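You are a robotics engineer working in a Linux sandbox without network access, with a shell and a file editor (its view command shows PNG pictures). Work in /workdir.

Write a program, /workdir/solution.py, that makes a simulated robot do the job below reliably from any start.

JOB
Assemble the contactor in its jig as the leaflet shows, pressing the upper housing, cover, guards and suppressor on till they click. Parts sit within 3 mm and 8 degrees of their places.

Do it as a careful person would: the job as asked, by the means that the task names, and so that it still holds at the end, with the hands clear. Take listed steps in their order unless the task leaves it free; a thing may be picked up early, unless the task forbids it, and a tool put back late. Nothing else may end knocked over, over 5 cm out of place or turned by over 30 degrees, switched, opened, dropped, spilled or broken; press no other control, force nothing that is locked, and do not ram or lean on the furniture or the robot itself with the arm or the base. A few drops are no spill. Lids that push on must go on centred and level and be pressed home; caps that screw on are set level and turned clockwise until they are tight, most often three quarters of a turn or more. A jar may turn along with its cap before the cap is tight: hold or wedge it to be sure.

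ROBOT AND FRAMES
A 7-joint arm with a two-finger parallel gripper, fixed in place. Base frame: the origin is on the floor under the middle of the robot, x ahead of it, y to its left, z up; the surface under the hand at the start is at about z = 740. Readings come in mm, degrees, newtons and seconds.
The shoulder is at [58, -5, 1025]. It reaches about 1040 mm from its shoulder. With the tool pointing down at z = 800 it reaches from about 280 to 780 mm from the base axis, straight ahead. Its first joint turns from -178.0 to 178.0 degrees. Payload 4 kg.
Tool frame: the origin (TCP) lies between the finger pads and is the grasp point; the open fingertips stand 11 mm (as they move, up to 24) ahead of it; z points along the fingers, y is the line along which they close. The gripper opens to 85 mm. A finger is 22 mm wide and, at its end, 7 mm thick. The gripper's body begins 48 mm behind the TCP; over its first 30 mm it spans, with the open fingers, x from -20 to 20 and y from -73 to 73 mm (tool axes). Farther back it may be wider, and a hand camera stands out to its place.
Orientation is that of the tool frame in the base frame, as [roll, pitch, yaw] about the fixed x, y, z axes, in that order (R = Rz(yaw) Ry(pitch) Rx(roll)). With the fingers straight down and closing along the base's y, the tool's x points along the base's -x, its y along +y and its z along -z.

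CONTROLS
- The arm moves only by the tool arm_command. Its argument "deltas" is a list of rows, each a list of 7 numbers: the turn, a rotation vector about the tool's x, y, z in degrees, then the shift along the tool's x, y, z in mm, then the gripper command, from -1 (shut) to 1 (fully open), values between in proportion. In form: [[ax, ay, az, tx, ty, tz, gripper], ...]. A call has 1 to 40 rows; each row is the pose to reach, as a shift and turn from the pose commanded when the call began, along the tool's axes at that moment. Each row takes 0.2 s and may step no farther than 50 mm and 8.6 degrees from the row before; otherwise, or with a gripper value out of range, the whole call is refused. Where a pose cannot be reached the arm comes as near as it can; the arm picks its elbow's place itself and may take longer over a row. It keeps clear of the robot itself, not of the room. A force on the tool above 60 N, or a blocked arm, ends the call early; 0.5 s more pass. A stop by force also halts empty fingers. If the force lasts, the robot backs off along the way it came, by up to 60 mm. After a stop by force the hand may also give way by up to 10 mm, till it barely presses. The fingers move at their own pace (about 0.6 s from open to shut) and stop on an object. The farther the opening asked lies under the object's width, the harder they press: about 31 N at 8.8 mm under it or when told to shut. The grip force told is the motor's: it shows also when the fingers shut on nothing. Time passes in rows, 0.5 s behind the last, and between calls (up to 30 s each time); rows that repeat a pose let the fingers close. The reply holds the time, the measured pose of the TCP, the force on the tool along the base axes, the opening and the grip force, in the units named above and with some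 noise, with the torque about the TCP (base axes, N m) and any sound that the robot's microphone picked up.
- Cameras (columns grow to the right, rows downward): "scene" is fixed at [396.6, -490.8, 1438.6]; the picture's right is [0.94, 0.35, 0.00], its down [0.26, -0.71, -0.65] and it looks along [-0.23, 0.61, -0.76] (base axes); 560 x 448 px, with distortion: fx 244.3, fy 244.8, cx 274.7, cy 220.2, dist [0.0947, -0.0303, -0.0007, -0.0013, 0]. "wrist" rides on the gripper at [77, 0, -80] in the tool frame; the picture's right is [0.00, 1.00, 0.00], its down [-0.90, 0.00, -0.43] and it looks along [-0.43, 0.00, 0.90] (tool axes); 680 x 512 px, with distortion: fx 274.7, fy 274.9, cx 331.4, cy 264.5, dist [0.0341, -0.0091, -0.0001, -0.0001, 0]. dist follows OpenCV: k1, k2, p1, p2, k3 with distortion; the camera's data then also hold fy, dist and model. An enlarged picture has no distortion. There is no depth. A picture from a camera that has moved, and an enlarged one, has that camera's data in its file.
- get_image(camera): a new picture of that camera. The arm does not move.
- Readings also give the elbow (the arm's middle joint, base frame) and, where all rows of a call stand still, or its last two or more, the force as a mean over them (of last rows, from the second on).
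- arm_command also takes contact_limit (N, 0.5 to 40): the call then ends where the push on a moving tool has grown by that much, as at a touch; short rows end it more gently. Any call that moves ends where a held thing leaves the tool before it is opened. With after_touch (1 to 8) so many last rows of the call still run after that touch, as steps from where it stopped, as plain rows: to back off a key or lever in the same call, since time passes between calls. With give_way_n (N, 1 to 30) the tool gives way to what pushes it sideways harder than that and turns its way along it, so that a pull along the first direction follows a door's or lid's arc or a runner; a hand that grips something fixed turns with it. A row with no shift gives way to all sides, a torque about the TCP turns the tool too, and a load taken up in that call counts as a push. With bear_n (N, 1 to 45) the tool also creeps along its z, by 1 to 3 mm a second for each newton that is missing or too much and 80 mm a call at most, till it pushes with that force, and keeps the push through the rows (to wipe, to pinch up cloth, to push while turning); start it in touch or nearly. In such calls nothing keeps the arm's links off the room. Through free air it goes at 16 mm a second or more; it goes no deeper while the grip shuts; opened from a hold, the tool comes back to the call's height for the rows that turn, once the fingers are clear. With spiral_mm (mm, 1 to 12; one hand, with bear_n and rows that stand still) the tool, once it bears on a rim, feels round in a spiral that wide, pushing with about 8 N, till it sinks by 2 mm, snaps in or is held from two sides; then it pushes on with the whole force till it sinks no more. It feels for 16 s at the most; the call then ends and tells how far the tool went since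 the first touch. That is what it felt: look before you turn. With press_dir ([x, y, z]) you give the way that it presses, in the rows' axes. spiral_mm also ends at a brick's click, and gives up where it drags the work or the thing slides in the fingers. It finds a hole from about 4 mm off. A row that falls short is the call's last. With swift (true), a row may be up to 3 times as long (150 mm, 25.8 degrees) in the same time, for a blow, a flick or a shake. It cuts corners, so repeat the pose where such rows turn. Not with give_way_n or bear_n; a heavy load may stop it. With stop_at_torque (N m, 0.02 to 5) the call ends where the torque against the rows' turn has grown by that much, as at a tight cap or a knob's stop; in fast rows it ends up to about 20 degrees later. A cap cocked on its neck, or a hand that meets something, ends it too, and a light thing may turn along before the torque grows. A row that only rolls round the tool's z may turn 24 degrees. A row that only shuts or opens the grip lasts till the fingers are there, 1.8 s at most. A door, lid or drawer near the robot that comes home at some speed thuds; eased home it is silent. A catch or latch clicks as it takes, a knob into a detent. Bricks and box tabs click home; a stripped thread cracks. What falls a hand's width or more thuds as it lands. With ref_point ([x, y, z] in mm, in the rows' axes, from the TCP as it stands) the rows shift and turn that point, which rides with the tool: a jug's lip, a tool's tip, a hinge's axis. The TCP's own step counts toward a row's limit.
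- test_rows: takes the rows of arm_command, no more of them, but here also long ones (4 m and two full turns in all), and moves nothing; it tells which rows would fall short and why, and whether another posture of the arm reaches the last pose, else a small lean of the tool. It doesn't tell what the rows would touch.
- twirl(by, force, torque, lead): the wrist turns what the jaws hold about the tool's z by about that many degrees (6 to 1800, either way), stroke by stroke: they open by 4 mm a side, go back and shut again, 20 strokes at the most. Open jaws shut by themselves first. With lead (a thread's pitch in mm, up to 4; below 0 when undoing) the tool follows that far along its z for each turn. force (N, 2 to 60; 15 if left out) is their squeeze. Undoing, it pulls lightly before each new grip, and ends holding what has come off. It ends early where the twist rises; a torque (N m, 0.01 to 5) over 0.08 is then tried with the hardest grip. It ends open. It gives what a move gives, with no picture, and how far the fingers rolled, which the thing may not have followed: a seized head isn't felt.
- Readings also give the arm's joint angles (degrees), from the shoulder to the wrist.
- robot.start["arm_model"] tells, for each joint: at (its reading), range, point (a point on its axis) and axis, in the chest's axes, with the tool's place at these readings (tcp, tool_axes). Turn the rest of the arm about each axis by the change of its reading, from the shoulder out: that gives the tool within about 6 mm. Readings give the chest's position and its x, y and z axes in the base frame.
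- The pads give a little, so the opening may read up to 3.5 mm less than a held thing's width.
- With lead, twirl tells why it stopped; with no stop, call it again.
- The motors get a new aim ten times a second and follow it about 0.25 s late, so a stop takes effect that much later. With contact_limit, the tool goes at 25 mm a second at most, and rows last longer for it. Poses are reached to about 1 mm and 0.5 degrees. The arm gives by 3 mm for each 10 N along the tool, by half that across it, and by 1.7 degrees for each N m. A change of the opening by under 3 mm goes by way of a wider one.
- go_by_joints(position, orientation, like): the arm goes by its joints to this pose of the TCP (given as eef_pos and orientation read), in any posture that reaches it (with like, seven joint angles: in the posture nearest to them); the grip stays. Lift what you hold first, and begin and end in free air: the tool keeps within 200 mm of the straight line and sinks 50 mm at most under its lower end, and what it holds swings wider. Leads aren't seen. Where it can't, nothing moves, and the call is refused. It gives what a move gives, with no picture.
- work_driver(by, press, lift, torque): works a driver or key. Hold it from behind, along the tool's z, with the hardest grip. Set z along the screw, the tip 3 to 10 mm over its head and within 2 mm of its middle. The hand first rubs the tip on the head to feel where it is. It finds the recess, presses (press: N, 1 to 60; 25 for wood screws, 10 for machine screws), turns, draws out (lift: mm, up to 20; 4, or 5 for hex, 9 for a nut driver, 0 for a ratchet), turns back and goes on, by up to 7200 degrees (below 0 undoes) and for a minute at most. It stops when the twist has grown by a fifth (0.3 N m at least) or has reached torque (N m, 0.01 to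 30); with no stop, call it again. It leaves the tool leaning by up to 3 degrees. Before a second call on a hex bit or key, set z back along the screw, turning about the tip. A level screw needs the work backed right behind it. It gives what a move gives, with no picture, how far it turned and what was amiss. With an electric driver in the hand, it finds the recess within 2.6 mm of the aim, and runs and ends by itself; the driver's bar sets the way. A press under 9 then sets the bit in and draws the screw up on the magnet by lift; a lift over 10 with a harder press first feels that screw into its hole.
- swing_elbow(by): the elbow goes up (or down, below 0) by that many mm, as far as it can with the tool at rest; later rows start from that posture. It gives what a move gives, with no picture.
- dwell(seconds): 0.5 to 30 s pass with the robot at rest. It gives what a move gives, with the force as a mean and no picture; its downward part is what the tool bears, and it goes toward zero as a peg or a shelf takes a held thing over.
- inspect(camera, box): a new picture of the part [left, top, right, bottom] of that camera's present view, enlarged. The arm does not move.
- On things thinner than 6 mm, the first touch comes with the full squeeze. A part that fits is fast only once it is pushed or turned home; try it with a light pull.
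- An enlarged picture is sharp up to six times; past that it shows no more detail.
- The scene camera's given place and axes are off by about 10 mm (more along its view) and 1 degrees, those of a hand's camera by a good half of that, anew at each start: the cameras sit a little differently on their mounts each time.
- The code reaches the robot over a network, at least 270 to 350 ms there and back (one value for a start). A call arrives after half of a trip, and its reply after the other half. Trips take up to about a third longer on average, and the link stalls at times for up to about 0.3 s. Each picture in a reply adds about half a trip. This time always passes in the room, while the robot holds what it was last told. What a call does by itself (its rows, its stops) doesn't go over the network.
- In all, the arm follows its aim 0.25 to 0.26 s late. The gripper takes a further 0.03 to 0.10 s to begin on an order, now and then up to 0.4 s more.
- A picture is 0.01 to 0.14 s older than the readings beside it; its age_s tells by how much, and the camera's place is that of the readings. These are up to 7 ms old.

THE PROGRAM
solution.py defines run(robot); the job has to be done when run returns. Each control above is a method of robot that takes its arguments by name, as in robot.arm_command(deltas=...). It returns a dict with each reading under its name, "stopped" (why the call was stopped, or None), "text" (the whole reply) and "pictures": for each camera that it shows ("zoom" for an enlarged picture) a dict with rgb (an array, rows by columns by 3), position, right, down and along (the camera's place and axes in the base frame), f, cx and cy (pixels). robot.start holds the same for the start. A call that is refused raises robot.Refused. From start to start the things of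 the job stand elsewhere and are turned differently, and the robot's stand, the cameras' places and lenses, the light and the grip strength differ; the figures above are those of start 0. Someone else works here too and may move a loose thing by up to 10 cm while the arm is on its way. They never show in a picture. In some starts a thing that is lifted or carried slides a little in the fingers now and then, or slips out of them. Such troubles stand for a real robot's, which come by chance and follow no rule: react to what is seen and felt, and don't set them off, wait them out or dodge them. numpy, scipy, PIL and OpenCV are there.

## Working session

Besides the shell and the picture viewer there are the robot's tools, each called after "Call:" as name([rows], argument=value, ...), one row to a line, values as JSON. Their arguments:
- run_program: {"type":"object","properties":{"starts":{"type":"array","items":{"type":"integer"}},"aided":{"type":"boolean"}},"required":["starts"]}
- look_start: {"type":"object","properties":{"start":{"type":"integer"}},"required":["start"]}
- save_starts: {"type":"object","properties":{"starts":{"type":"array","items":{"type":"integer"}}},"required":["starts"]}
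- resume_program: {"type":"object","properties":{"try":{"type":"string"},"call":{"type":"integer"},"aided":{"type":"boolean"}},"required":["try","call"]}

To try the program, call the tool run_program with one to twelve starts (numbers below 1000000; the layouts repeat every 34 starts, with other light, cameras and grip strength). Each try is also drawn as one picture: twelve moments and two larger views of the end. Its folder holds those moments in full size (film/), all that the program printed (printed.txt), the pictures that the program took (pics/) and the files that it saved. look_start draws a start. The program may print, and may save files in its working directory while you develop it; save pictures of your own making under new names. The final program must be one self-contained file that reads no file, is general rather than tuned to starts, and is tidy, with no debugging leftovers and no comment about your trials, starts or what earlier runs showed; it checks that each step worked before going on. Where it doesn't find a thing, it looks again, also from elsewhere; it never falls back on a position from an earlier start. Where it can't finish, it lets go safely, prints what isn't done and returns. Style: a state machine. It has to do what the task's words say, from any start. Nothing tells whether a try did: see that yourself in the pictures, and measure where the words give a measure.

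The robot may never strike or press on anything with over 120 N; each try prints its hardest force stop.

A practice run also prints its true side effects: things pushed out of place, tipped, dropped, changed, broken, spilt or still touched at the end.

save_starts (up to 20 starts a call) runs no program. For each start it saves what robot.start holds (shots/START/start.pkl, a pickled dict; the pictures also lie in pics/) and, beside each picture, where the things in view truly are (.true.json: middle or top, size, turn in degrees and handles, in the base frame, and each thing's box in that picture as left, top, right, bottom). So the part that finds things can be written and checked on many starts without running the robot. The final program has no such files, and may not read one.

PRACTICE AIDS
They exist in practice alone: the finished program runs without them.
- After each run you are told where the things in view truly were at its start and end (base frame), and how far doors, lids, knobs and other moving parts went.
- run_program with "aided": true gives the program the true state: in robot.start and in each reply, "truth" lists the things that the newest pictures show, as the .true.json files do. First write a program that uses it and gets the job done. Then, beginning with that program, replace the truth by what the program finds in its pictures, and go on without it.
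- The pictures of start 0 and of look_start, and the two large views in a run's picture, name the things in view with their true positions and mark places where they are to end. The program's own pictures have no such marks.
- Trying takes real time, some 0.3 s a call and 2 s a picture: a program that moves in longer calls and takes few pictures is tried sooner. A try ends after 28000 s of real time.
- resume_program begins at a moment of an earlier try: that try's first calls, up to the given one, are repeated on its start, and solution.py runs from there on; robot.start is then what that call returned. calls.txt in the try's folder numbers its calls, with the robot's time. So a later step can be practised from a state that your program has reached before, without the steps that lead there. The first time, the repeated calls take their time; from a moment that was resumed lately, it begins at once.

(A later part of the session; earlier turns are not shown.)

```bash
cd /workdir && cat src/1_head.py && cat src/2_shapes.py
```

```text
"""Assemble the CK-25 contactor in its jig, in the order of the leaflet.

Every part is known by a small model of blocks. The hand camera is calibrated on the jig, and
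parts are found and measured by fitting the edges of their models to its pictures. A planner picks
grasps that are free both where a part lies and where it goes, and sets a part down in between if
it has to be righted or brought nearer. A state machine (class Job) takes each part from the
table to its seat and checks every step by sight and by touch.

Lengths are in mm, angles in degrees, forces in newtons. Poses are 4 x 4 matrices.
"""
import collections
import enum
import functools
import itertools
import math
from dataclasses import dataclass

import cv2
import numpy as np
from numpy.lib.stride_tricks import sliding_window_view
from scipy.optimize import least_squares
from scipy.spatial import ConvexHull, KDTree
from scipy.spatial.transform import Rotation


# ---------------------------------------------------------------- poses

def pose(xyz=(0, 0, 0), rx=0, ry=0, rz=0):
    T = np.eye(4)
    T[:3, :3] = Rotation.from_euler('xyz', [rx, ry, rz], degrees=True).as_matrix()
    T[:3, 3] = xyz
    return T


def inv(T):
    out = np.eye(4)
    out[:3, :3] = T[:3, :3].T
    out[:3, 3] = -T[:3, :3].T @ T[:3, 3]
    return out


def apply(T, points):
    return np.asarray(points, float) @ T[:3, :3].T + T[:3, 3]


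def shifted(T, by):
    out = T.copy()
    out[:3, 3] += by
    return out


def twisted(T, twist, about):
    """T shifted by twist[:3] and turned by the rotation vector twist[3:] (radians) about a point."""
    out = np.eye(4)
    out[:3, :3] = Rotation.from_rotvec(twist[3:]).as_matrix()
    out[:3, 3] = about + twist[:3] - out[:3, :3] @ about
    return out @ T


def turn_between(A, B):
    """The rotation vector, in the outer frame, that takes the axes of A to those of B."""
    return Rotation.from_matrix(B[:3, :3] @ A[:3, :3].T).as_rotvec(degrees=True)


def norm(v):
    return float(np.linalg.norm(v))


def unit(v):
    return v / np.maximum(np.linalg.norm(v, axis=-1, keepdims=True), 1e-9)


def wrap(angle):
    return (angle + 180) % 360 - 180


def heading(v):
    return math.degrees(math.atan2(v[1], v[0]))


UP = np.array([0.0, 0.0, 1.0])


# ---------------------------------------------------------------- models of the things

BLACK, GREY, WHITE, CREAM, COPPER, BRASS, GREEN, BLUE, STEEL, PLAIN = range(10)
FACES = ((0, 2, 3, 1), (4, 5, 7, 6), (0, 1, 5, 4), (2, 6, 7, 3), (0, 4, 6, 2), (1, 3, 7, 5))


def span(size):
    return size if isinstance(size, tuple) else (-size, size)


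def spans(size):
    """A half width gives one span about the middle; a list [from, to] gives it and its mirror image."""
    return [tuple(size), (-size[1], -size[0])] if isinstance(size, list) else [span(size)]


def blocks(x, y, z, colour, bevel=0.4, taper=(0, 0), funnel=False):
    """Blocks as (eight corners, colour, bevel). taper draws the top face in; funnel: on the inner side only."""
    def drawn_in(ends, by):
        inner = [not funnel or abs(end) < abs(other) for end, other in (ends, ends[::-1])]
        return ends, (ends[0] + by * inner[0], ends[1] - by * inner[1])

    out = []
    for xs, ys in itertools.product(spans(x), spans(y)):
        levels = zip(drawn_in(xs, taper[0]), drawn_in(ys, taper[1]), z)
        out.append((np.array([(a, b, c) for xs, ys, c in levels for b in ys for a in xs], float), colour, bevel))
    return out


def patches(x, y, z, colour=PLAIN):
    """Level rectangles (labels, mouths of pockets) as (outline, colour)."""
    return [(np.array([(a, c, z), (b, c, z), (b, d, z), (a, d, z)], float), colour)
            for (a, b), (c, d) in itertools.product(spans(x), spans(y))]


def underneath(marks):
    return [(outline[::-1], colour) for outline, colour in marks]


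def labels(x, y, z, colour):
    """Upright rectangles on the two sides that face along y, as (outline, colour)."""
    outline = np.array([(x, y, z[0]), (-x, y, z[0]), (-x, y, z[1]), (x, y, z[1])], float)
    return [(outline, colour), (outline * (-1, -1, 1), colour)]


def disc(x, y, z, radius, colour=PLAIN):
    a = np.linspace(0, 2 * math.pi, 12, endpoint=False)
    radius *= 1.025
    return [(np.c_[x + radius * np.cos(a), y + radius * np.sin(a), np.full(12, z)], colour)]


def stations(a, b, pitch, margin=0.0):
    """Evenly spread points on the line from a to b; with no margin, its ends are among them."""
    length = norm(b - a)
    if margin == 0:
        return np.linspace(a, b, math.ceil(length / pitch) + 1)
    if length <= 2 * margin:
        return (a + b)[None] / 2
    n = max(1, round((length - 2 * margin) / pitch))
    return a + (margin + (np.arange(n) + 0.5) / n * (length - 2 * margin))[:, None] * (b - a) / length


class Shape:
    """A thing as convex blocks, flat marks and wire, with sample points on its edges and faces."""

    def __init__(self, solids, marks=(), wires=()):
        self.corners, self.colours = np.array([s[0] for s in solids]), [s[1] for s in solids]
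        self.bounds = np.array([self.corners.min((0, 1)), self.corners.max((0, 1))])
        self.middle = self.bounds.mean(0)
        self.radius = norm(self.bounds[1] - self.middle)
        self.see_through = bool(wires)
        quads = self.corners[:, FACES]
        self.normals = unit(np.cross(quads[:, :, 2] - quads[:, :, 0], quads[:, :, 3] - quads[:, :, 1]))
        self.offsets = (self.normals * quads[:, :, 0]).sum(-1)
        self.pitch = float(np.clip(self.radius / 16, 1.0, 6.0))
        self.skin = np.concatenate([self._grid(q, float(np.clip(self.radius / 20, 1.5, 7)), 0)
                                    for q in quads.reshape(-1, 4, 3)])
        self.skin = self.skin[~self.contains(self.skin, -0.3)]
        self._sample_edges([] if wires else solids, marks, wires)
        self._sample_faces(solids, marks)

    @staticmethod
    def _grid(quad, pitch, margin):
        near, far = stations(quad[0], quad[1], pitch, margin), stations(quad[3], quad[2], pitch, margin)
        far = far[np.linspace(0, len(far) - 1, len(near)).round().astype(int)]
        return np.concatenate([stations(a, b, pitch, margin) for a, b in zip(near, far)])

    def _sample_edges(self, solids, marks, wires):
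        rows = []                       # point, direction, both faces' normals, bevel, wire radius
        for (corners, _, bevel), normals in zip(solids, self.normals):
            for f, g in itertools.combinations(range(6), 2):
                ends, a, b = corners[sorted(set(FACES[f]) & set(FACES[g]))], normals[f], normals[g]
                if len(ends) == 2 and norm(ends[1] - ends[0]) > 2.2:
                    along = unit(ends[1] - ends[0])
                    for p in stations(*ends, self.pitch, 0.8):
                        on_a, on_b, beyond = self.contains(p + [0.2 * a - 0.1 * b, 0.2 * b - 0.1 * a, 0.3 * (a + b)])
                        if not (on_a or on_b):
                            rows.append((*p, *along, *a, *b, bevel, 0))
                        elif beyond and on_a != on_b:       # the block stands on a wider one: an inner corner
                            rows.append((*p, *along, *(-a if on_a else a), *(-b if on_b else b), 0, 0))
        for outline, _ in marks:
            normal = unit(np.cross(outline[1] - outline[0], outline[2] - outline[1]))
            for a, b in zip(outline, np.roll(outline, -1, 0)):
                rows += [(*p, *unit(b - a), *normal, *normal, 0, 0) for p in stations(a, b, self.pitch, 0.5)]
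        for line, radius in wires:
            rows += [(*(a + b) / 2, *unit(b - a), *UP, *UP, 0, side * radius)
                     for a, b in zip(line, line[1:]) for side in (-1, 1)]
        rows = np.array(rows).reshape(-1, 14)
        self.edge, self.along, self.face_a, self.face_b = np.split(rows[:, :12], 4, 1)
        self.bevel, self.wire = rows[:, 12], rows[:, 13]

    def _sample_faces(self, solids, marks):
        rows = np.array([(*p, *normal, colour)
                         for (corners, colour, _), normals in zip(solids, self.normals)
                         for face, normal in zip(FACES, normals)
                         for p in self._grid(corners[list(face)], 1.6 * self.pitch, 0.5)]).reshape(-1, 7)
        for outline, colour in marks:
            low, high = outline.min(0), outline.max(0)
            rows[np.all((rows[:, :3] > low - 0.8) & (rows[:, :3] < high + 0.8), 1), 6] = PLAIN
            inset = np.minimum((high - low) / 2 - 0.4, 0.8)
            rows[np.all((rows[:, :3] > low + inset) & (rows[:, :3] < high - inset), 1), 6] = colour
        rows = rows[(rows[:, 6] != PLAIN) & ~self.contains(rows[:, :3] + 0.3 * rows[:, 3:6])]
        self.spot, self.spot_normal, self.spot_colour = rows[:, :3], rows[:, 3:6], rows[:, 6].astype(int)

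    def contains(self, points, margin=0.0):
        depth = np.einsum('kfi,ni->nkf', self.normals, points) - self.offsets
        return (depth.max(2) < margin).any(1)

    def hides(self, points, eye, margin=0.0):
        """Which of the points the blocks hide from the eye (all in the shape's own frame)."""
        if self.see_through or not len(points):
            return np.zeros(len(points), bool)
        planes = self.normals.transpose(1, 0, 2).reshape(-1, 3).astype(np.float32)
        offsets = (self.offsets.T.reshape(-1) + margin).astype(np.float32)
        start = (planes @ points.T.astype(np.float32) - offsets[:, None]).reshape(6, -1, len(points))
        rate = (planes @ eye.astype(np.float32) - offsets).reshape(6, -1, 1) - start
        cut = -start / np.where(np.abs(rate) < 1e-6, 1e-6, rate)
        enter = np.where(rate < -1e-6, cut, 0).max(0)
        leave = np.where(rate >= -1e-6, cut, 1).min(0)
        return (np.maximum(enter, 0) < np.minimum(leave, 1)).any(0)


def ring(radius, z):
    a = np.linspace(0, 2 * math.pi, 49)
    return np.c_[radius * np.cos(a), radius * np.sin(a), np.full(49, z)]


POLES = (-15.0, 0.0, 15.0)

JIG = Shape(blocks(65, 49.6, (0, 10), GREY, 0.6) + blocks(46.5, [27.5, 35.5], (10, 17), WHITE, 0)
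            + blocks(46.5, [27.5, 35.5], (17, 20), WHITE, 0, (0, 2.4), True)
            + blocks([38.5, 46.5], 27.5, (10, 17), WHITE, 0)
            + blocks([38.5, 46.5], 27.5, (17, 20), WHITE, 0, (2.4, 0), True),
            patches(38, (-47.5, -38.5), 10, BRASS))
LONG_RACK = Shape(blocks(16, 62, (0, 10), WHITE), [m for y in (-40, 0, 40) for m in patches(5.5, (y - 3, y + 3), 10)])
SHORT_RACK = Shape(blocks(22, 12.2, (0, 8), WHITE), patches(7.7, 4.7, 8))
LEAFLET = Shape(blocks(210, (0, 194), (0, 266), PLAIN, 0, (0, 153.6), True),
                [(apply(pose(rx=60), frame), colour) for x in itertools.pairwise((-201, -121, -41, 80.5, 201))
                 for frame, colour in patches(x, (12, 99), 0.1)])
FINGER = Shape(blocks(11, (0, 7), (-37.5, 0), PLAIN) + blocks(8, (7, 13), (-45, -7.5), PLAIN)
               + blocks(14, (0, 33), (-75, -37.5), PLAIN))
LOWER = Shape(blocks(38, 27, (0, 3), BLACK) + blocks([26.5, 38], 27, (3, 34), BLACK)
              + blocks([15, 26.5], [23.5, 27], (3, 34), BLACK) + blocks(15, [23.5, 27], (3, 12.5), BLACK)
              + blocks([26.5, 34], 23, (34, 46), BLACK, 2) + blocks([19.5, 26.5], [8.5, 12.5], (3, 44), BLACK, 1.5))
CORE = Shape(blocks(26, 8, (0, 10), GREY, 0.2) + blocks([18, 26], 8, (10, 29), GREY, 0.1)
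             + blocks(7, 8, (10, 29), GREY, 0.1) + blocks([18, 26], 8, (29, 30), GREY, 0, (1.1, 1.2))
             + blocks(7, 8, (29, 30), GREY, 0, (1.1, 1.2)))
COIL = Shape(blocks(17, 19, (0, 2), WHITE) + blocks(16, 18, (2, 17), COPPER, 1) + blocks(17, 19, (17, 19), WHITE)
             + blocks([9, 13.4], 2, (19, 22.8), WHITE, 1) + blocks(2, [9.2, 13.4], (19, 22.8), WHITE, 1),
             patches(7.5, 8.5, 19) + underneath(patches(7.5, 8.5, 0)))
SPRING = Shape(blocks(15.5, 5, (0, 14), STEEL) + blocks(5, 15.5, (0, 14), STEEL)
               + blocks(11.7, 11.7, (0, 14), STEEL), wires=[(ring(14.6, z), 0.85) for z in (1, 5, 9, 13)])
CARRIER = Shape(blocks([18, 26], 8, (0, 8), GREY, 0.8) + blocks(7, 8, (0, 8), GREY, 0.8) + blocks(26, 8, (8, 16), GREY)
                + blocks(10, 21, (16, 24), CREAM, 0) + blocks(10, 21, (24, 33), CREAM, 0, (2.3, 2)),
                [m for y in POLES for m in patches(5.3, (y - 2.8, y + 2.8), 33)])
UPPER = Shape(blocks(38, 27, (0, 21), BLACK) + blocks(45, 27, (21, 30), BLACK, 0.7)
              + blocks([12, 22], [20, 24], (30, 36), BLACK, 1.3),
              [m for y in POLES for m in patches([27.6, 42.4], (y - 5.9, y + 5.9), 30)] + patches(10.8, 21.8, 30)
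              + labels(26, 27, (5.3, 18.8), PLAIN))
TERMINAL = Shape(blocks((2, 14), 4.5, (0, 1), BRASS, 0, (-1, -1)) + blocks((1, 15), 5.5, (1, 17), BRASS, 0.3)
                 + blocks((-15, 1), 4, (6.3, 9), COPPER), disc(8, 0, 17.3, 4, STEEL) + disc(-11.7, 0, 9.4, 2.7))
BRIDGE = Shape(blocks(5, 2.5, (0, 8), CREAM, 0.6) + blocks(18, 4, (8, 10.4), COPPER)
               + blocks(6, 4, (10.4, 22), CREAM, 0.9))
COVER = Shape(blocks(25, [24.3, 27], (0, 22), GREY) + blocks([22, 25], 24.3, (4, 22), GREY)
              + blocks(25, 27, (22, 30), GREY, 0.8),
              patches(18, [15, 22], 30, WHITE) + patches(7.3, 4.3, 30))
GUARD = Shape(blocks(9.5, [23, 27], (0, 15), GREEN, 0.6) + blocks(9.5, [6.3, 8.7], (2, 15), GREEN)
              + blocks(9.5, 27, (15, 19), GREEN, 0.7), [m for y in POLES for m in disc(0, y, 19, 3.3)])
SUPPRESSOR = Shape(blocks(7, 4, (0, 5), PLAIN) + blocks(14, 9, (5, 20), BLUE, 1), disc(0, 0, 20.2, 2))


class Kind:
    """A kind of part: its model, its telling colour, and in how many turns about z it is the same."""

    def __init__(self, name, shape, colour=PLAIN, folds=2):
        self.name, self.shape, self.colour = name, shape, colour
        self.twins = [pose(rz=360 / folds * k) for k in range(folds)]
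        self.flip = pose(2 * shape.middle * (0, 1, 1), rx=180)      # upside down, with much the same outline
        if shape.see_through:
            self.twins += [T @ self.flip for T in self.twins]
        self.axes = [np.arange(low + 0.5, high) for low, high in np.round(shape.bounds.T * 2) / 2]
        self.filled = np.array([shape.contains(np.array(list(itertools.product([x], *self.axes[1:]))))
                                for x in self.axes[0]]).reshape([len(a) for a in self.axes])
        cells = np.transpose([a[i] for a, i in zip(self.axes, np.nonzero(self.filled))])
        self.centre, self.bulk = cells.mean(0), cells[::len(cells) // 300 | 1]
        self.rests = self._rests()
        top = (shape.spot_colour == colour) & (shape.spot_normal[:, 2] > 0.9)
        self.colour_area = max(60, top.sum() * (1.6 * shape.pitch) ** 2)

    def _rests(self):
        """The poses in which the part can lie on a level surface; the first one is upright."""
        corners, rests = self.shape.corners.reshape(-1, 3), []
        for down in sorted(ConvexHull(corners).equations[:, :3], key=lambda n: n[2]):
            T = np.eye(4)
            T[:3, :3] = Rotation.align_vectors([-UP], [down])[0].as_matrix()
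            T[:3, 3] = -np.r_[apply(T, self.centre)[:2], apply(T, corners)[:, 2].min()]
            foot = apply(T, corners)[apply(T, corners)[:, 2] < 0.05, :2]
            footing = -ConvexHull(foot).equations[:, 2].max() / apply(T, self.centre)[2]
            if footing > 0.05 and not (rests and self.rest_of(T, rests)[1] < 12):
                rests.append(T)
        return rests

    def rest_of(self, T, rests=None):
        """The number of the rest that a pose is nearest to, and by how many degrees it is tilted from it."""
        likeness = [max(T[2, :3] @ (rest @ twin)[2, :3] for twin in self.twins) for rest in rests or self.rests]
        return int(np.argmax(likeness)), math.degrees(math.acos(min(1.0, max(likeness))))

    def turns(self, step, rest=0):
        """The turns about the vertical that it takes to try every look of the part."""
        round_, folds = self.shape.see_through, len(self.twins)
        return [pose(rz=a) for a in range(0, (1 if round_ else 360 // folds) if rest == 0 else 360, step)]


KINDS = {kind.name: kind for kind in (
    Kind('lower housing', LOWER), Kind('core', CORE), Kind('coil', COIL, COPPER),
    Kind('spring', SPRING, folds=12), Kind('carrier', CARRIER, CREAM), Kind('upper housing', UPPER),
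    Kind('terminal', TERMINAL, COPPER, 1), Kind('bridge', BRIDGE, COPPER), Kind('cover', COVER),
    Kind('guard', GUARD, GREEN), Kind('suppressor', SUPPRESSOR, BLUE))}
RACKS = Kind('long rack', LONG_RACK), Kind('short rack', SHORT_RACK)


@dataclass(eq=False)
class Thing:
    """A part as last seen."""
    kind: Kind
    pose: np.ndarray
    score: float = 0.0

    @property
    def middle(self):
        return apply(self.pose, self.kind.shape.middle)

    @property
    def body(self):
        return self.kind.shape, self.pose

    @property
    def upright(self):
        rest, tilt = self.kind.rest_of(self.pose)
        return rest == 0 and tilt < 2

    def overlaps(self, other):
        """Whether two sightings claim the same room."""
        if norm(self.middle - other.middle) > self.kind.shape.radius + other.kind.shape.radius:
            return False
        for a, b in ((self, other), (other, self)):
            points = apply(inv(b.pose) @ a.pose, a.kind.shape.skin[::8])
            if np.mean(np.all((points > b.kind.shape.bounds[0] - 1) & (points < b.kind.shape.bounds[1] + 1), 1)) > 0.25:
                return True
        return False


def fingertip(opening):
    """How far the fingertips stand ahead of the TCP."""
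    return np.sqrt(57.15 ** 2 - (opening / 2 - 5.5) ** 2) - 32.9


def fingers(tool, opening):
    return [(FINGER, tool @ pose(rz=side) @ pose((0, opening / 2, fingertip(opening)))) for side in (0, 180)]
```

```bash
cd /workdir && export OMP_NUM_THREADS=1 OPENBLAS_NUM_THREADS=1 && cat dev/lib.py && cat dev/s.sh && cat dev/build.py && cat dev/ed.py && cat dev/mont.py && ls dev && python - <<'E'
import cv2, numpy as np
d='/workdir/runs/031_start23/pics/'
ims=[cv2.imread(d+'%03d_zoom.png'%n) for n in (674,683,699,720)]
cv2.imwrite('/tmp/m.png',np.vstack([np.hstack(ims[:2]),np.hstack(ims[2:])]))
E
```

```text
import sys,glob,pickle,os,time
sys.path.insert(0,'/workdir/dev')
_src=''.join(open(f).read() for f in sorted(glob.glob('/workdir/src/[1-9]_*.py')))
open('/workdir/dev/sol.py','w').write(_src)
from sol import *
from mont import mont
np.set_printoptions(precision=2,suppress=True,linewidth=200)
def lean(axis): return math.degrees(math.acos(min(1.0, abs(axis[2]))))
MOUNT0=pose([77,0,-80.2],-25.48,0,90)
def toolT(v): return pose(v['eef_pos'],*v['orientation'])
def cast_of(rgb):
    c=np.percentile(rgb.reshape(-1,3),75,axis=0); return c/c[1]
def draw(view,items,blockers=(),im=None,gamma=0.7,crop=None,up=1):
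    if im is None: im=np.ascontiguousarray((255*(view.rgb[...,::-1]/255.)**gamma).astype(np.uint8))
    if up!=1: im=cv2.resize(im,None,fx=up,fy=up,interpolation=cv2.INTER_CUBIC)
    for it in items:
        sh,T=it[:2]; col=it[2] if len(it)>2 else (0,0,255)
        p,a,c,w=visible_edges(view,sh,T,blockers)
        for (u,v),ww in zip((view.project(p)+.5)*up-.5,w):
            cv2.circle(im,(int(round(u*16)),int(round(v*16))),14,col if ww>.31 else (255,120,0),-1,cv2.LINE_AA,4)
    if crop is not None:
        sh,T=items[0][:2]; c=apply(T,sh.middle); u,v=view.project(c)*up; h=(sh.radius*1.05+crop)*view.scale(c)*up
        im=cv2.getRectSubPix(im,(int(2*h),int(2*h)),(float(u),float(v)))
    return im
def runviews(run):
    V=pickle.load(open(f'/workdir/runs/{run}/views.pkl','rb')); out={}
    F=sorted(glob.glob(f'/workdir/runs/{run}/pics/*_zoom.png'),key=lambda x:int(os.path.basename(x).split('_')[0]))
    if len(F)>len(V): F=F[-len(V):]
    for (n,v),f in zip(V.items(),F):
        f=[f]
        w=View(dict(rgb=np.ascontiguousarray(cv2.imread(f[0])[...,::-1]),f=v['f'],cx=v['cx'],cy=v['cy']),v['camera'],v['cast'],fingers(v['tool'],v['width'])); w.info=v; w.n=n; out[n]=w
    return out
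def study_case(run,n):
    c=pickle.load(open(f'/workdir/runs/{run}/study{n:04d}.pkl','rb')); V=runviews(run)
    b=Bench(c['jig']); b.fixtures[-1]=(LEAFLET,c['leaflet']); b.seated,b.sighted,f=([Thing(KINDS[n],T,sc) for n,T,sc in c[k]] for k in ('seated','sighted','found'))
    return b,[V[n] for n in c['ns']],c['place'],c['within'],f[0]
#!/bin/bash
python /workdir/dev/summ.py "$@" | sed 's/\[[^]]*S\.[0-9]*\]//g; s/ h-\?0\.[0-9]//g; s/mm from jig,[0-9]* high//g; s/ in row [0-9]*: the held thing left[^)]*/left/g; s/RECOVER/R/g; s/PUT_DOWN/PD/g; s/ r0\/0//g; s/ in row 2: it sank[^)]*/sank/g; s/H\.[0-9][0-9] //g'
import glob,sys,argparse,pickle,base64
ap=argparse.ArgumentParser(); ap.add_argument('--final',action='store_true'); ap.add_argument('--stop',type=int,default=99); ap.add_argument('--resume'); ap.add_argument('--step',type=int); ap.add_argument('--extra'); ap.add_argument('--limit',type=int,default=2400); ap.add_argument('--tries',type=int,default=2)
ap.add_argument('--call',type=int); a=ap.parse_args()
src=''.join(open(f).read() for f in sorted(glob.glob('/workdir/src/[1-9]_*.py')))
if not a.final:
    res=None; call=0
    if a.resume:
        ck=pickle.load(open(f'/workdir/runs/{a.resume}/ck.pkl','rb')); call=a.call or min(n for n,c in ck.items() if c['step']==a.step)
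        res=base64.b64encode(pickle.dumps(ck[call])).decode(); print('resume at call',call)
    src+=f'\nLIMIT={a.limit}\nTRIES={a.tries}\nSTOP={a.stop}\nRESUME={res!r}\nCALL0={call}\n'+open('/workdir/dev/wrap.py').read()
    if a.extra: src+=open(a.extra).read()
open('/workdir/solution.py','w').write(src); compile(src,'s','exec'); print(len(src.split('\n')),'lines')
def sub(p,*pairs):
    p='/workdir/'+p; s=open(p).read()
    for a,b in zip(pairs[::2],pairs[1::2]):
        assert a in s,(p,a)
        s=s.replace(a,b)
    open(p,'w').write(s)
def cut(p,start,end,new):
    p='/workdir/'+p; s=open(p).read(); a=s.index(start); b=s.index(end,a+1) if end else len(s)
    open(p,'w').write(s[:a]+new+s[b:])
import cv2,glob,sys,numpy as np
def mont(ims,cols=3,flip=False,scale=1.0,labels=None):
    H=max(i.shape[0] for i in ims); W=max(i.shape[1] for i in ims)
    out=np.zeros((H*((len(ims)+cols-1)//cols),W*cols,3),np.uint8)
    for k,i in enumerate(ims):
        if flip: i=i[::-1,::-1]
        i=np.ascontiguousarray(i)
        if labels: cv2.putText(i,labels[k],(5,22),0,0.7,(0,0,255),2)
        out[k//cols*H:k//cols*H+i.shape[0],k%cols*W:k%cols*W+i.shape[1]]=i
    if scale!=1: out=cv2.resize(out,None,fx=scale,fy=scale,interpolation=cv2.INTER_AREA)
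    return out
if __name__=='__main__':
    import argparse
    ap=argparse.ArgumentParser(); ap.add_argument('out'); ap.add_argument('files',nargs='+'); ap.add_argument('-c',type=int,default=3); ap.add_argument('-f',action='store_true'); ap.add_argument('-s',type=float,default=1); ap.add_argument('-g',type=float,default=1)
    a=ap.parse_args()
    ims=[cv2.imread(f) for f in a.files]
    if a.g!=1: ims=[(255*(i/255.)**a.g).astype(np.uint8) for i in ims]
    cv2.imwrite(a.out,mont(ims,a.c,a.f,a.s,[f.split('/')[-1][:-4] for f in a.files]))
R.pkl
base.py
build.py
cal.pkl
cal0.pkl
drop.py
ed.py
final_031.py
good_022.py
h1.pkl
h2.pkl
lib.py
mont.py
off.py
rect.py
s.sh
show.sh
side.py
sol.py
src_022
src_026
src_029
summ.py
sv.py
t1.py
t10.py
t11.py
t12.py
t13.py
t14.py
t15.py
t16.py
t17.py
t18.py
t19.py
t2.py
t20.py
t21.py
t22.py
t23.py
t24.py
t25.py
t26.py
t27.py
t28.py
t29.py
t3.py
t30.py
t31.py
t32.py
t33.py
t34.py
t35.py
t36.py
t37.py
t38.py
t39.py
t4.py
t40.py
t41.py
t42.py
t43.py
t44.py
t45.py
t46.py
t47.py
t48.py
t49.py
t5.py
t50.py
t51.py
t52.py
t53.py
t54.py
t55.py
t56.py
t57.py
t58.py
t59.py
t6.py
t60.py
t7.py
t8.py
t9.py
tilted.pkl
tune.py
wrap.py
```

View /tmp/m.png

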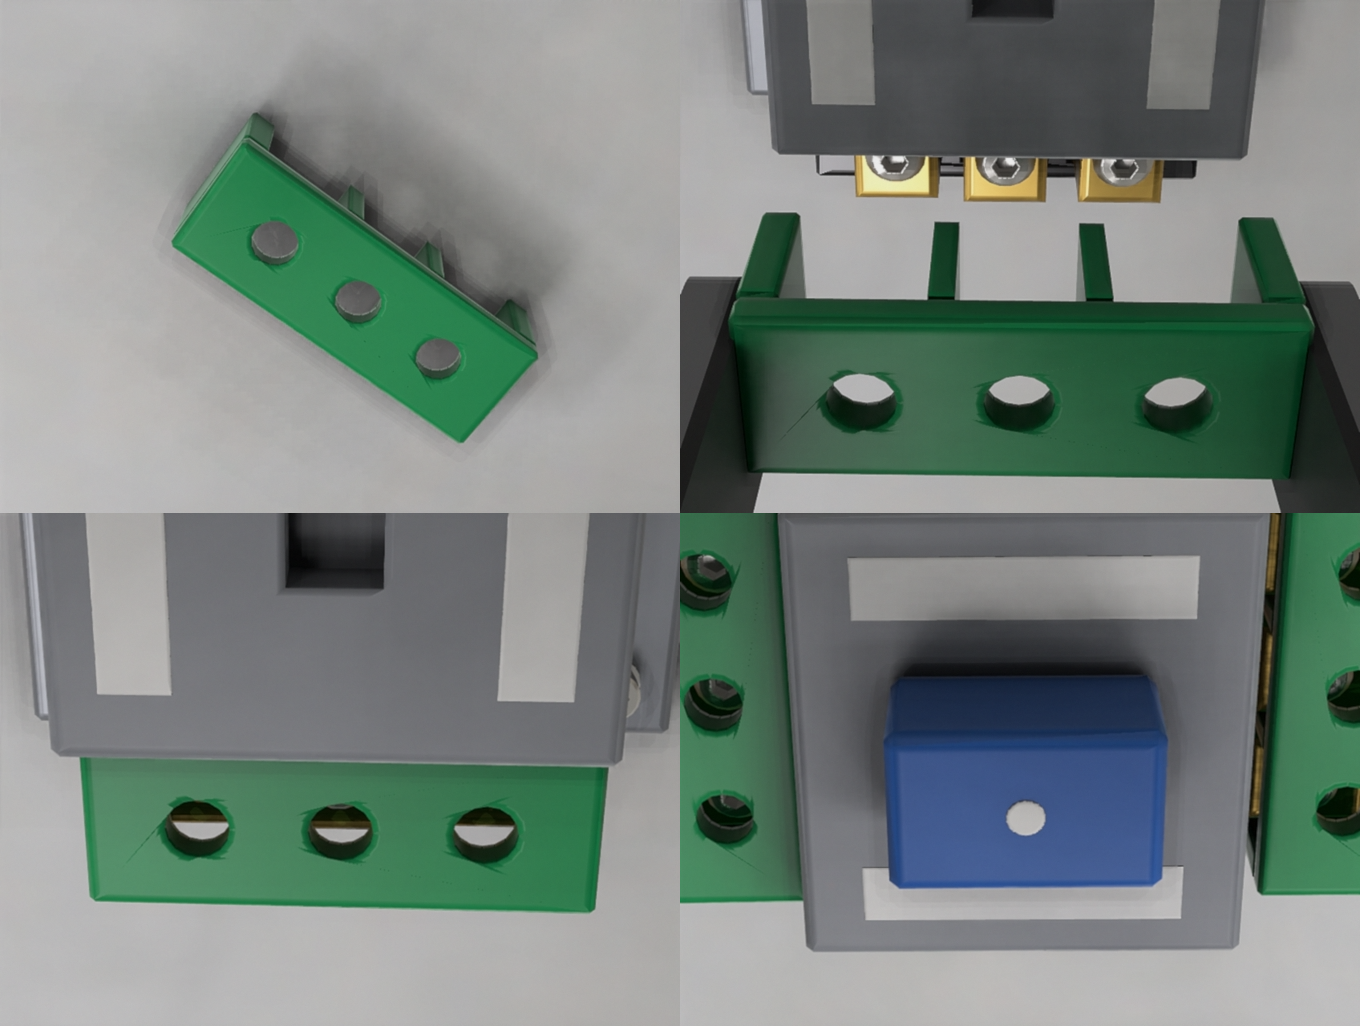

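```bash
cd /workdir && export OMP_NUM_THREADS=1 OPENBLAS_NUM_THREADS=1 && cat src/3_vision.py | sed -n '1,330p'
```

```text
# ---------------------------------------------------------------- measuring in pictures

# Per colour: the middle and the spread of log brightness, log red/green and log green/blue, against the table.
COLOURS = np.array([[-1.9, 0.0, 0.0, 0.75, 0.25, 0.25], [-0.6, -0.05, -0.08, 0.3, 0.09, 0.1],
                    [0.0, 0.0, 0.02, 0.25, 0.07, 0.08], [-0.2, 0.03, 0.2, 0.35, 0.07, 0.09],
                    [-0.6, 0.55, 0.6, 0.6, 0.25, 0.4], [-0.35, 0.13, 0.8, 0.5, 0.11, 0.45],
                    [-0.5, -0.8, 0.4, 0.6, 0.4, 0.25], [-0.9, -0.55, -0.6, 0.6, 0.35, 0.3],
                    [-0.3, 0.0, 0.0, 0.45, 0.1, 0.12]], np.float32)
ON_TABLE = (30, 30, 0.25, 0.25, 0.25, 30)       # how far a fit may stray: shifts, then turns
FREE = (30, 30, 30, 30, 30, 30)
FAINT_EDGE = 0.03
TABLE, TABLE_SLACK = 740.0, 5.0


class View:
    """One enlarged picture with the pose of the camera (x right, y down, z ahead) that took it."""

    def __init__(self, picture, camera, cast, hand=()):
        self.rgb, self.camera, self.hand = picture['rgb'], camera, list(hand)
        self.f, self.centre = picture['f'], np.array([picture['cx'], picture['cy']])
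        self.size = np.array(self.rgb.shape[1::-1])
        self.log = np.log(cv2.GaussianBlur(self.rgb.astype(np.float32), (0, 0), 0.7) + 25)
        self.white = (cast * np.percentile(self.rgb[::4, ::4, 1], 85)).astype(np.float32)

    @property
    def eye(self):
        return self.camera[:3, 3]

    def project(self, points):
        q = (points - self.eye) @ self.camera[:3, :3]
        return q[..., :2] / np.maximum(q[..., 2:], 1) * self.f + self.centre

    def shows(self, points, margin=3):
        uv = self.project(points)
        return np.all((uv > margin) & (uv < self.size - 1 - margin), -1)

    def scale(self, point):
        """Pixels per mm at a point."""
        return self.f / max((point - self.eye) @ self.camera[:3, 2], 1)

    def on_level(self, uv, z):
        ray = np.concatenate([(uv - self.centre) / self.f, np.ones(np.shape(uv)[:-1] + (1,))], -1)
        ray = ray @ self.camera[:3, :3].T
        return self.eye + ray * (z - self.eye[2]) / ray[..., 2:]

    def swung(self, T, source, target):
        """The pose T, swung about the eye from the direction of one point to that of another."""
        axis = np.cross(unit(source - self.eye), unit(target - self.eye))
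        return twisted(T, np.r_[0, 0, 0, unit(axis) * math.asin(norm(axis))], self.eye)

    def sample(self, image, points):
        uv = self.project(points).astype(np.float32).reshape(len(points), -1, 2)
        values = cv2.remap(image, uv[..., 0], uv[..., 1], cv2.INTER_LINEAR, borderMode=cv2.BORDER_REPLICATE)
        return values.reshape(points.shape[:-1] + image.shape[2:])

    def likeness(self, rgb):
        """How much each pixel looks like each colour, from 0 to 1 (colours first)."""
        c = np.log((rgb + 6) / self.white)
        features = np.stack([c[..., 1], c[..., 0] - c[..., 1], c[..., 1] - c[..., 2]], -1)
        return np.stack([np.exp(-0.5 * np.square(np.square((features - k[:3]) / k[3:]).sum(-1) / 2.5))
                         for k in COLOURS])

    def colours(self):
        return self.likeness(cv2.GaussianBlur(self.rgb.astype(np.float32), (0, 0), 0.8))

    def lines(self):
        """A mask of the clear edges in the picture, one pixel wide."""
        gx, gy = ((cv2.Sobel(self.log, -1, *order) * 250).astype(np.int16) for order in ((1, 0), (0, 1)))
        return cv2.Canny(gx, gy, 2000 * FAINT_EDGE, 4000 * FAINT_EDGE, L2gradient=True) > 0


def hidden(view, points, blockers):
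    out = ~view.shows(points)
    rays = unit(points - view.eye)
    for shape, T in view.hand + list(blockers):
        centre = apply(T, shape.middle) - view.eye
        near = ~out & (centre @ centre - np.square(rays @ centre) < (shape.radius + 1) ** 2)
        if near.any():
            back = inv(T)
            out[near] = shape.hides(apply(back, points[near]), apply(back, view.eye), 0.1)
    return out


def visible_edges(view, shape, T, blockers=(), every=1):
    """Points on the edges in sight: place, direction, direction across (as seen) and weight."""
    eye = apply(inv(T), view.eye)
    point, along, a, b, bevel, wire = (v[::every] for v in (shape.edge, shape.along, shape.face_a,
                                                            shape.face_b, shape.bevel, shape.wire))
    sight = unit(eye - point)
    across = np.cross(sight, along)
    foreshortening = np.linalg.norm(across, axis=1)
    across = unit(across)
    facing_a, facing_b = (sight * a).sum(1), (sight * b).sum(1)
    outline = facing_a * facing_b < 0
    out_a, out_b = (across * a).sum(1), (across * b).sum(1)
    cut = np.where(outline, np.where(np.abs(out_a) < np.abs(out_b), out_a, out_b), (out_a + out_b) / 2)
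    seen = (foreshortening > 0.35) & ((np.maximum(facing_a, facing_b) > 0.1) | (wire != 0))
    seen[seen] = ~shape.hides((point + 0.25 * (a + b))[seen], eye)
    point = apply(T, point + (wire - bevel * cut)[:, None] * across)
    seen[seen] = ~hidden(view, (point + 0.5 * (a + b) @ T[:3, :3].T)[seen], blockers)
    weight = np.where(outline | (np.abs(a - b).sum(1) == 0), 1.0, 0.3) * foreshortening
    return point[seen], along[seen] @ T[:3, :3].T, across[seen] @ T[:3, :3].T, weight[seen]


def visible_spots(view, shape, T, blockers=(), every=1):
    """Points on the faces in sight: place, colour and weight."""
    eye = apply(inv(T), view.eye)
    point, normal = shape.spot[::every], shape.spot_normal[::every]
    facing = (unit(eye - point) * normal).sum(1)
    point = point + 0.3 * normal
    seen = facing > 0.25
    seen[seen] = ~shape.hides(point[seen], eye)
    point = apply(T, point)
    seen[seen] = ~hidden(view, point[seen], blockers)
    return point[seen], shape.spot_colour[::every][seen], facing[seen]


class Edges:
    """The steps in brightness or colour that a picture has near each visible edge of a model."""

    def __init__(self, view, shape, T, reach, blockers=()):
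        self.point, along, self.across, self.weight = visible_edges(view, shape, T, blockers)
        self.pixel = 1 / view.scale(apply(T, shape.middle))
        step = max(0.6 * self.pixel, reach / 20)
        count = int(reach / step) + 3
        self.offset = np.zeros((len(self.point), 2 * count - 3))
        self.strength = self.offset.copy()
        if not len(self.point):
            return
        offsets = np.arange(-count, count + 1) * step
        lengthwise = np.linspace(-0.4, 0.4, 3) * shape.pitch
        grid = (self.point[:, None, None] + offsets[:, None, None] * self.across[:, None, None]
                + lengthwise[:, None] * along[:, None, None])
        profile = view.sample(view.log, grid).mean(2)
        slope = np.sqrt(np.square(profile[:, 2:] - profile[:, :-2]).mean(2))
        before, here, after = slope[:, :-2], slope[:, 1:-1], slope[:, 2:]
        peak = (here >= before) & (here > after) & (here > FAINT_EDGE / 2)
        fraction = 0.5 * (before - after) / np.minimum(before - 2 * here + after, -1e-9)
        self.offset = offsets[2:-2] + np.clip(fraction, -0.5, 0.5) * step
        self.strength = np.where(peak, here / (here + 2 * FAINT_EDGE), 0)

    def nearest(self, expected, spread):
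        """The likeliest step for each point: its offset and how much it counts."""
        merit = self.strength * np.exp(-0.5 * np.square((self.offset - expected[:, None]) / spread))
        rows, best = np.arange(len(merit)), merit.argmax(1)
        return self.offset[rows, best], merit[rows, best] * self.weight

    def jacobian(self, about):
        return np.c_[self.across, np.cross(self.point - about, self.across)]


def stiffness(slack, axes):
    """The weight that holds a twist near zero, from its slack along and about the given axes."""
    rotate = np.kron(np.eye(2), axes)
    return rotate @ np.diag(1 / np.square(np.r_[slack[:3], np.radians(slack[3:])])) @ rotate.T


def fit(views, shape, T, slack=ON_TABLE, axes=np.eye(3), blockers=(), reach=2.5, anchor=None):
    """Draw the pose T onto the edges in the pictures; slack tells how far it may stray from the anchor."""
    anchor = T if anchor is None else anchor
    prior = stiffness(slack, axes)
    for reach in (reach, reach / 2, reach / 3):
        about = apply(T, shape.middle)
        found = [Edges(view, shape, T, max(reach, 2.5 / view.scale(about)), blockers) for view in views]
        if sum(len(edges.point) for edges in found) < 10:
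            break
        strayed = np.r_[about - apply(anchor, shape.middle), np.radians(turn_between(anchor, T))]
        twist = np.zeros(6)
        for share in (0.7, 0.5, 0.35, 0.25):
            left, right = prior.copy(), -prior @ strayed
            for edges in found:
                J, spread = edges.jacobian(about), max(share * reach, 0.2, 0.8 * edges.pixel)
                offset, weight = edges.nearest(J @ twist, spread)
                left += J.T * weight @ J / (4 * spread ** 2)
                right += J.T * weight @ offset / (4 * spread ** 2)
            twist = np.linalg.solve(left, right)
        T = twisted(T, twist, about)
    return T


def agreement(view, shape, T, blockers=()):
    """How well the picture bears out the edges and the colours of a model, from 0 to 1 each."""
    spread = max(0.35, 1.0 / view.scale(apply(T, shape.middle)))
    edges = Edges(view, shape, T, 3 * spread, blockers)
    if len(edges.point) < 10:
        return 0.0, 0.0
    edge = edges.nearest(np.zeros(len(edges.point)), spread)[1].sum() / edges.weight.sum()
    if shape.see_through:
        edge = min(1.0, 1.15 * edge)        # thin bright wire shows only part of its edges
    point, colour, weight = visible_spots(view, shape, T, blockers)
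    if len(point) < 4:
        return edge, edge
    u, v = view.project(point).round().astype(int).T
    like = view.colours[colour, v, u] * weight
    shares = [(like[colour == c].sum(), weight[colour == c].sum()) for c in set(colour)]
    return edge, sum(a / b ** 0.5 for a, b in shares) / sum(b ** 0.5 for _, b in shares)


class Window:
    """A small copy of a picture round a point, as layers: edges in twelve directions, then the colours."""

    def __init__(self, view, shape, centre, within, known=()):
        self.view, self.shape, self.centre = view, shape, centre
        self.zoom = min(1.0, 1 / (float(np.clip(shape.radius / 20, 0.8, 2.2)) * view.scale(centre)))
        self.slide = int(within * view.scale(centre) * self.zoom) + 1
        half = self.slide + int(1.5 * (shape.radius + 8) * view.scale(centre) * self.zoom)
        self.origin = view.project(centre) - half / self.zoom

        def shrunk(image):
            return cv2.warpAffine(cv2.GaussianBlur(image.astype(np.float32), (0, 0), 0.45 / self.zoom),
                                  self.zoom * np.c_[np.eye(2), -self.origin], (2 * half + 1,) * 2,
                                  borderMode=cv2.BORDER_REPLICATE)

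        rgb = shrunk(view.rgb)
        gx, gy = (cv2.Sobel(np.log(rgb + 25), -1, *order) / 4 for order in ((1, 0), (0, 1)))
        total = np.sqrt((gx * gx + gy * gy).mean(2)) + 1e-6
        strength, colours = total ** 2 / (total ** 2 + (3 * FAINT_EDGE) ** 2), view.likeness(rgb)
        if known:           # what the known things account for counts less
            strength *= 1 - 0.8 * shrunk(distance_from_edges(view, known, known) < 0.9 / self.zoom)
            expected = painted(view, known)
            colours *= [1 - 0.6 * cv2.dilate(shrunk(expected == c), np.ones((5, 5))) for c in range(len(colours))]
        layers = []
        for angle in np.arange(12) * math.pi / 12:
            part = np.sqrt(np.square(gx * math.cos(angle) + gy * math.sin(angle)).mean(2))
            layers.append(cv2.GaussianBlur((part / total) ** 8 * strength, (0, 0), 0.8) * 1.3)
        self.patches = sliding_window_view(np.concatenate([layers, colours]), (2 * self.slide + 1,) * 2, (1, 2))

    def scores(self, T, blockers=(), turns=(np.eye(4),)):
        """For each turn of the pose T, how well the model matches as it slides over the window."""
        view = self.view
        point, along, _, weight = visible_edges(view, self.shape, T, blockers, 2)
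        spot, colour, facing = visible_spots(view, self.shape, T, blockers, 4)
        facing = facing / np.sqrt(np.bincount(colour, facing)[colour]) if len(spot) else facing
        # A small outline fits anywhere, so it counts less.
        trust = min(1.0, weight.sum() * self.shape.pitch / (3 * self.shape.radius)) ** 0.5
        weight = np.r_[0.75 * trust * weight / weight.sum(), 0.25 * facing / facing.sum()].astype(np.float32)
        for turn in turns:
            uv = view.project(apply(turn, np.r_[point, spot]))
            run = view.project(apply(turn, point + along)) - uv[:len(point)]
            layer = np.r_[np.round(np.arctan2(run[:, 0], -run[:, 1]) * 12 / math.pi).astype(int) % 12, 12 + colour]
            corner = np.round((uv - self.origin) * self.zoom).astype(int) - self.slide
            u, v = np.clip(corner, 0, self.patches.shape[1] - 1).T
            yield np.tensordot(weight, self.patches[layer, v, u], 1)

    def search(self, poses, blockers=(), keep=1, spins=(0,), level=True):
        """The best matches, as (score, pose), of the poses spun about the vertical or else the line of sight."""
        view = self.view
        axis = UP if level else unit(view.eye - self.centre)
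        turns = [twisted(np.eye(4), np.r_[0, 0, 0, math.radians(spin) * axis], self.centre) for spin in spins]
        found = []
        for T in poses:
            score, turn = max(zip(self.scores(T, blockers, turns), turns), key=lambda pair: pair[0].max())
            shift = (np.array(np.unravel_index(score.argmax(), score.shape)[::-1]) - self.slide) / self.zoom
            middle = apply(turn @ T, self.shape.middle)
            moved = view.on_level(view.project(middle) + shift, middle[2])
            T = shifted(turn @ T, moved - middle) if level else view.swung(turn @ T, middle, moved)
            found.append((score.max(), T))
        return sorted(found, key=lambda pair: -pair[0])[:keep]


def search(view, shape, poses, within, blockers=(), keep=1, spins=(0,)):
    centre = np.mean([apply(T, shape.middle) for T in poses], 0)
    return Window(view, shape, centre, within).search(poses, blockers, keep, spins)


def calibrate(shots, mount, jig):
    """The camera's mount on the tool and the jig's pose, from pictures of the jig: (tool pose, view) each."""
    corners = np.array(list(itertools.product((-50, 50), (-40, 40), (10, 20))), float)
    sightings = []
    for tool, view in shots:
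        view.camera = tool @ mount
        T = search(view, JIG, [jig], 32)[0][1]
        T = fit([view], JIG, fit([view], JIG, T, FREE, reach=4), FREE, reach=1.5)
        if agreement(view, JIG, T)[0] > 0.33:
            sightings.append((tool, apply(inv(view.camera) @ T, corners)))
    if len(sightings) < 4:
        return None

    def poses(x):
        return mount @ pose(x[:3], *x[3:6]), pose((*jig[:2, 3] + x[6:8], TABLE + x[8]), rz=heading(jig[:, 0]) + x[9])

    def misfit(x):
        on_tool, T = poses(x)
        expected = np.array([apply(inv(tool @ on_tool) @ T, corners) for tool, _ in sightings])
        seen = np.array([points for _, points in sightings])
        return np.r_[np.cross(unit(seen), expected).ravel() / 0.6, x / [8, 8, 8, 2, 2, 2, 30, 30, TABLE_SLACK, 10]]

    best = least_squares(misfit, np.zeros(10), loss='soft_l1')
    return (*poses(best.x), 0.6 * math.sqrt(3 * np.mean(np.square(best.fun[:-10]))))


def painted(view, bodies):
    """For each pixel, the colour of the highest block of the bodies that shows there; -1 if none does."""
    canvas = np.full(view.size[::-1], -1, np.int8)
    solids = [solid for shape, T in bodies for solid in zip(apply(T, shape.corners), shape.colours)]
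    for corners, colour in sorted(solids, key=lambda solid: solid[0][:, 2].max()):
        if ((corners - view.eye) @ view.camera[:3, 2]).min() > 5:
            cv2.fillConvexPoly(canvas, cv2.convexHull(np.round(view.project(corners)).astype(np.int32)), colour)
    return canvas


def distance_from(view, bodies):
    """For each pixel, how many pixels away the nearest of the bodies shows."""
    return cv2.distanceTransform((painted(view, bodies) < 0).astype(np.uint8), cv2.DIST_L2, 3)


def distance_from_edges(view, bodies, blockers):
    """For each pixel, how many pixels away the nearest edge of the bodies shows."""
    free = np.ones(view.size[::-1], np.uint8)
    for shape, T in bodies:
        point, along = visible_edges(view, shape, T, [body for body in blockers if body[1] is not T])[:2]
        strokes = view.project(point[:, None] + [[-0.7], [0.7]] * along[:, None] * shape.pitch)
        cv2.polylines(free, list(np.round(strokes).astype(np.int32)), False, 0)
    return cv2.distanceTransform(free, cv2.DIST_L2, 3)


def completeness(view, shape, T, others):
    """The share of the picture's edges, on and round a model, that the model accounts for."""
    scale = view.scale(apply(T, shape.middle))
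    away = distance_from(view, [(shape, T)])
    lines = view.lines & (away < 7 * scale) & ((away == 0) | (distance_from(view, view.hand + others) > 2 + scale))
    on_edge = distance_from_edges(view, [(shape, T)], others)[lines] < 1.1 + 0.25 * scale
    return (2 * on_edge.sum() + (away[lines] < 1.5 + 0.5 * scale).sum()) / (3 * lines.sum() + 3)


def grade(views, shape, T, blockers=()):
    """How well the pictures bear out a thing that is held or built in, from 0 to 1."""
```

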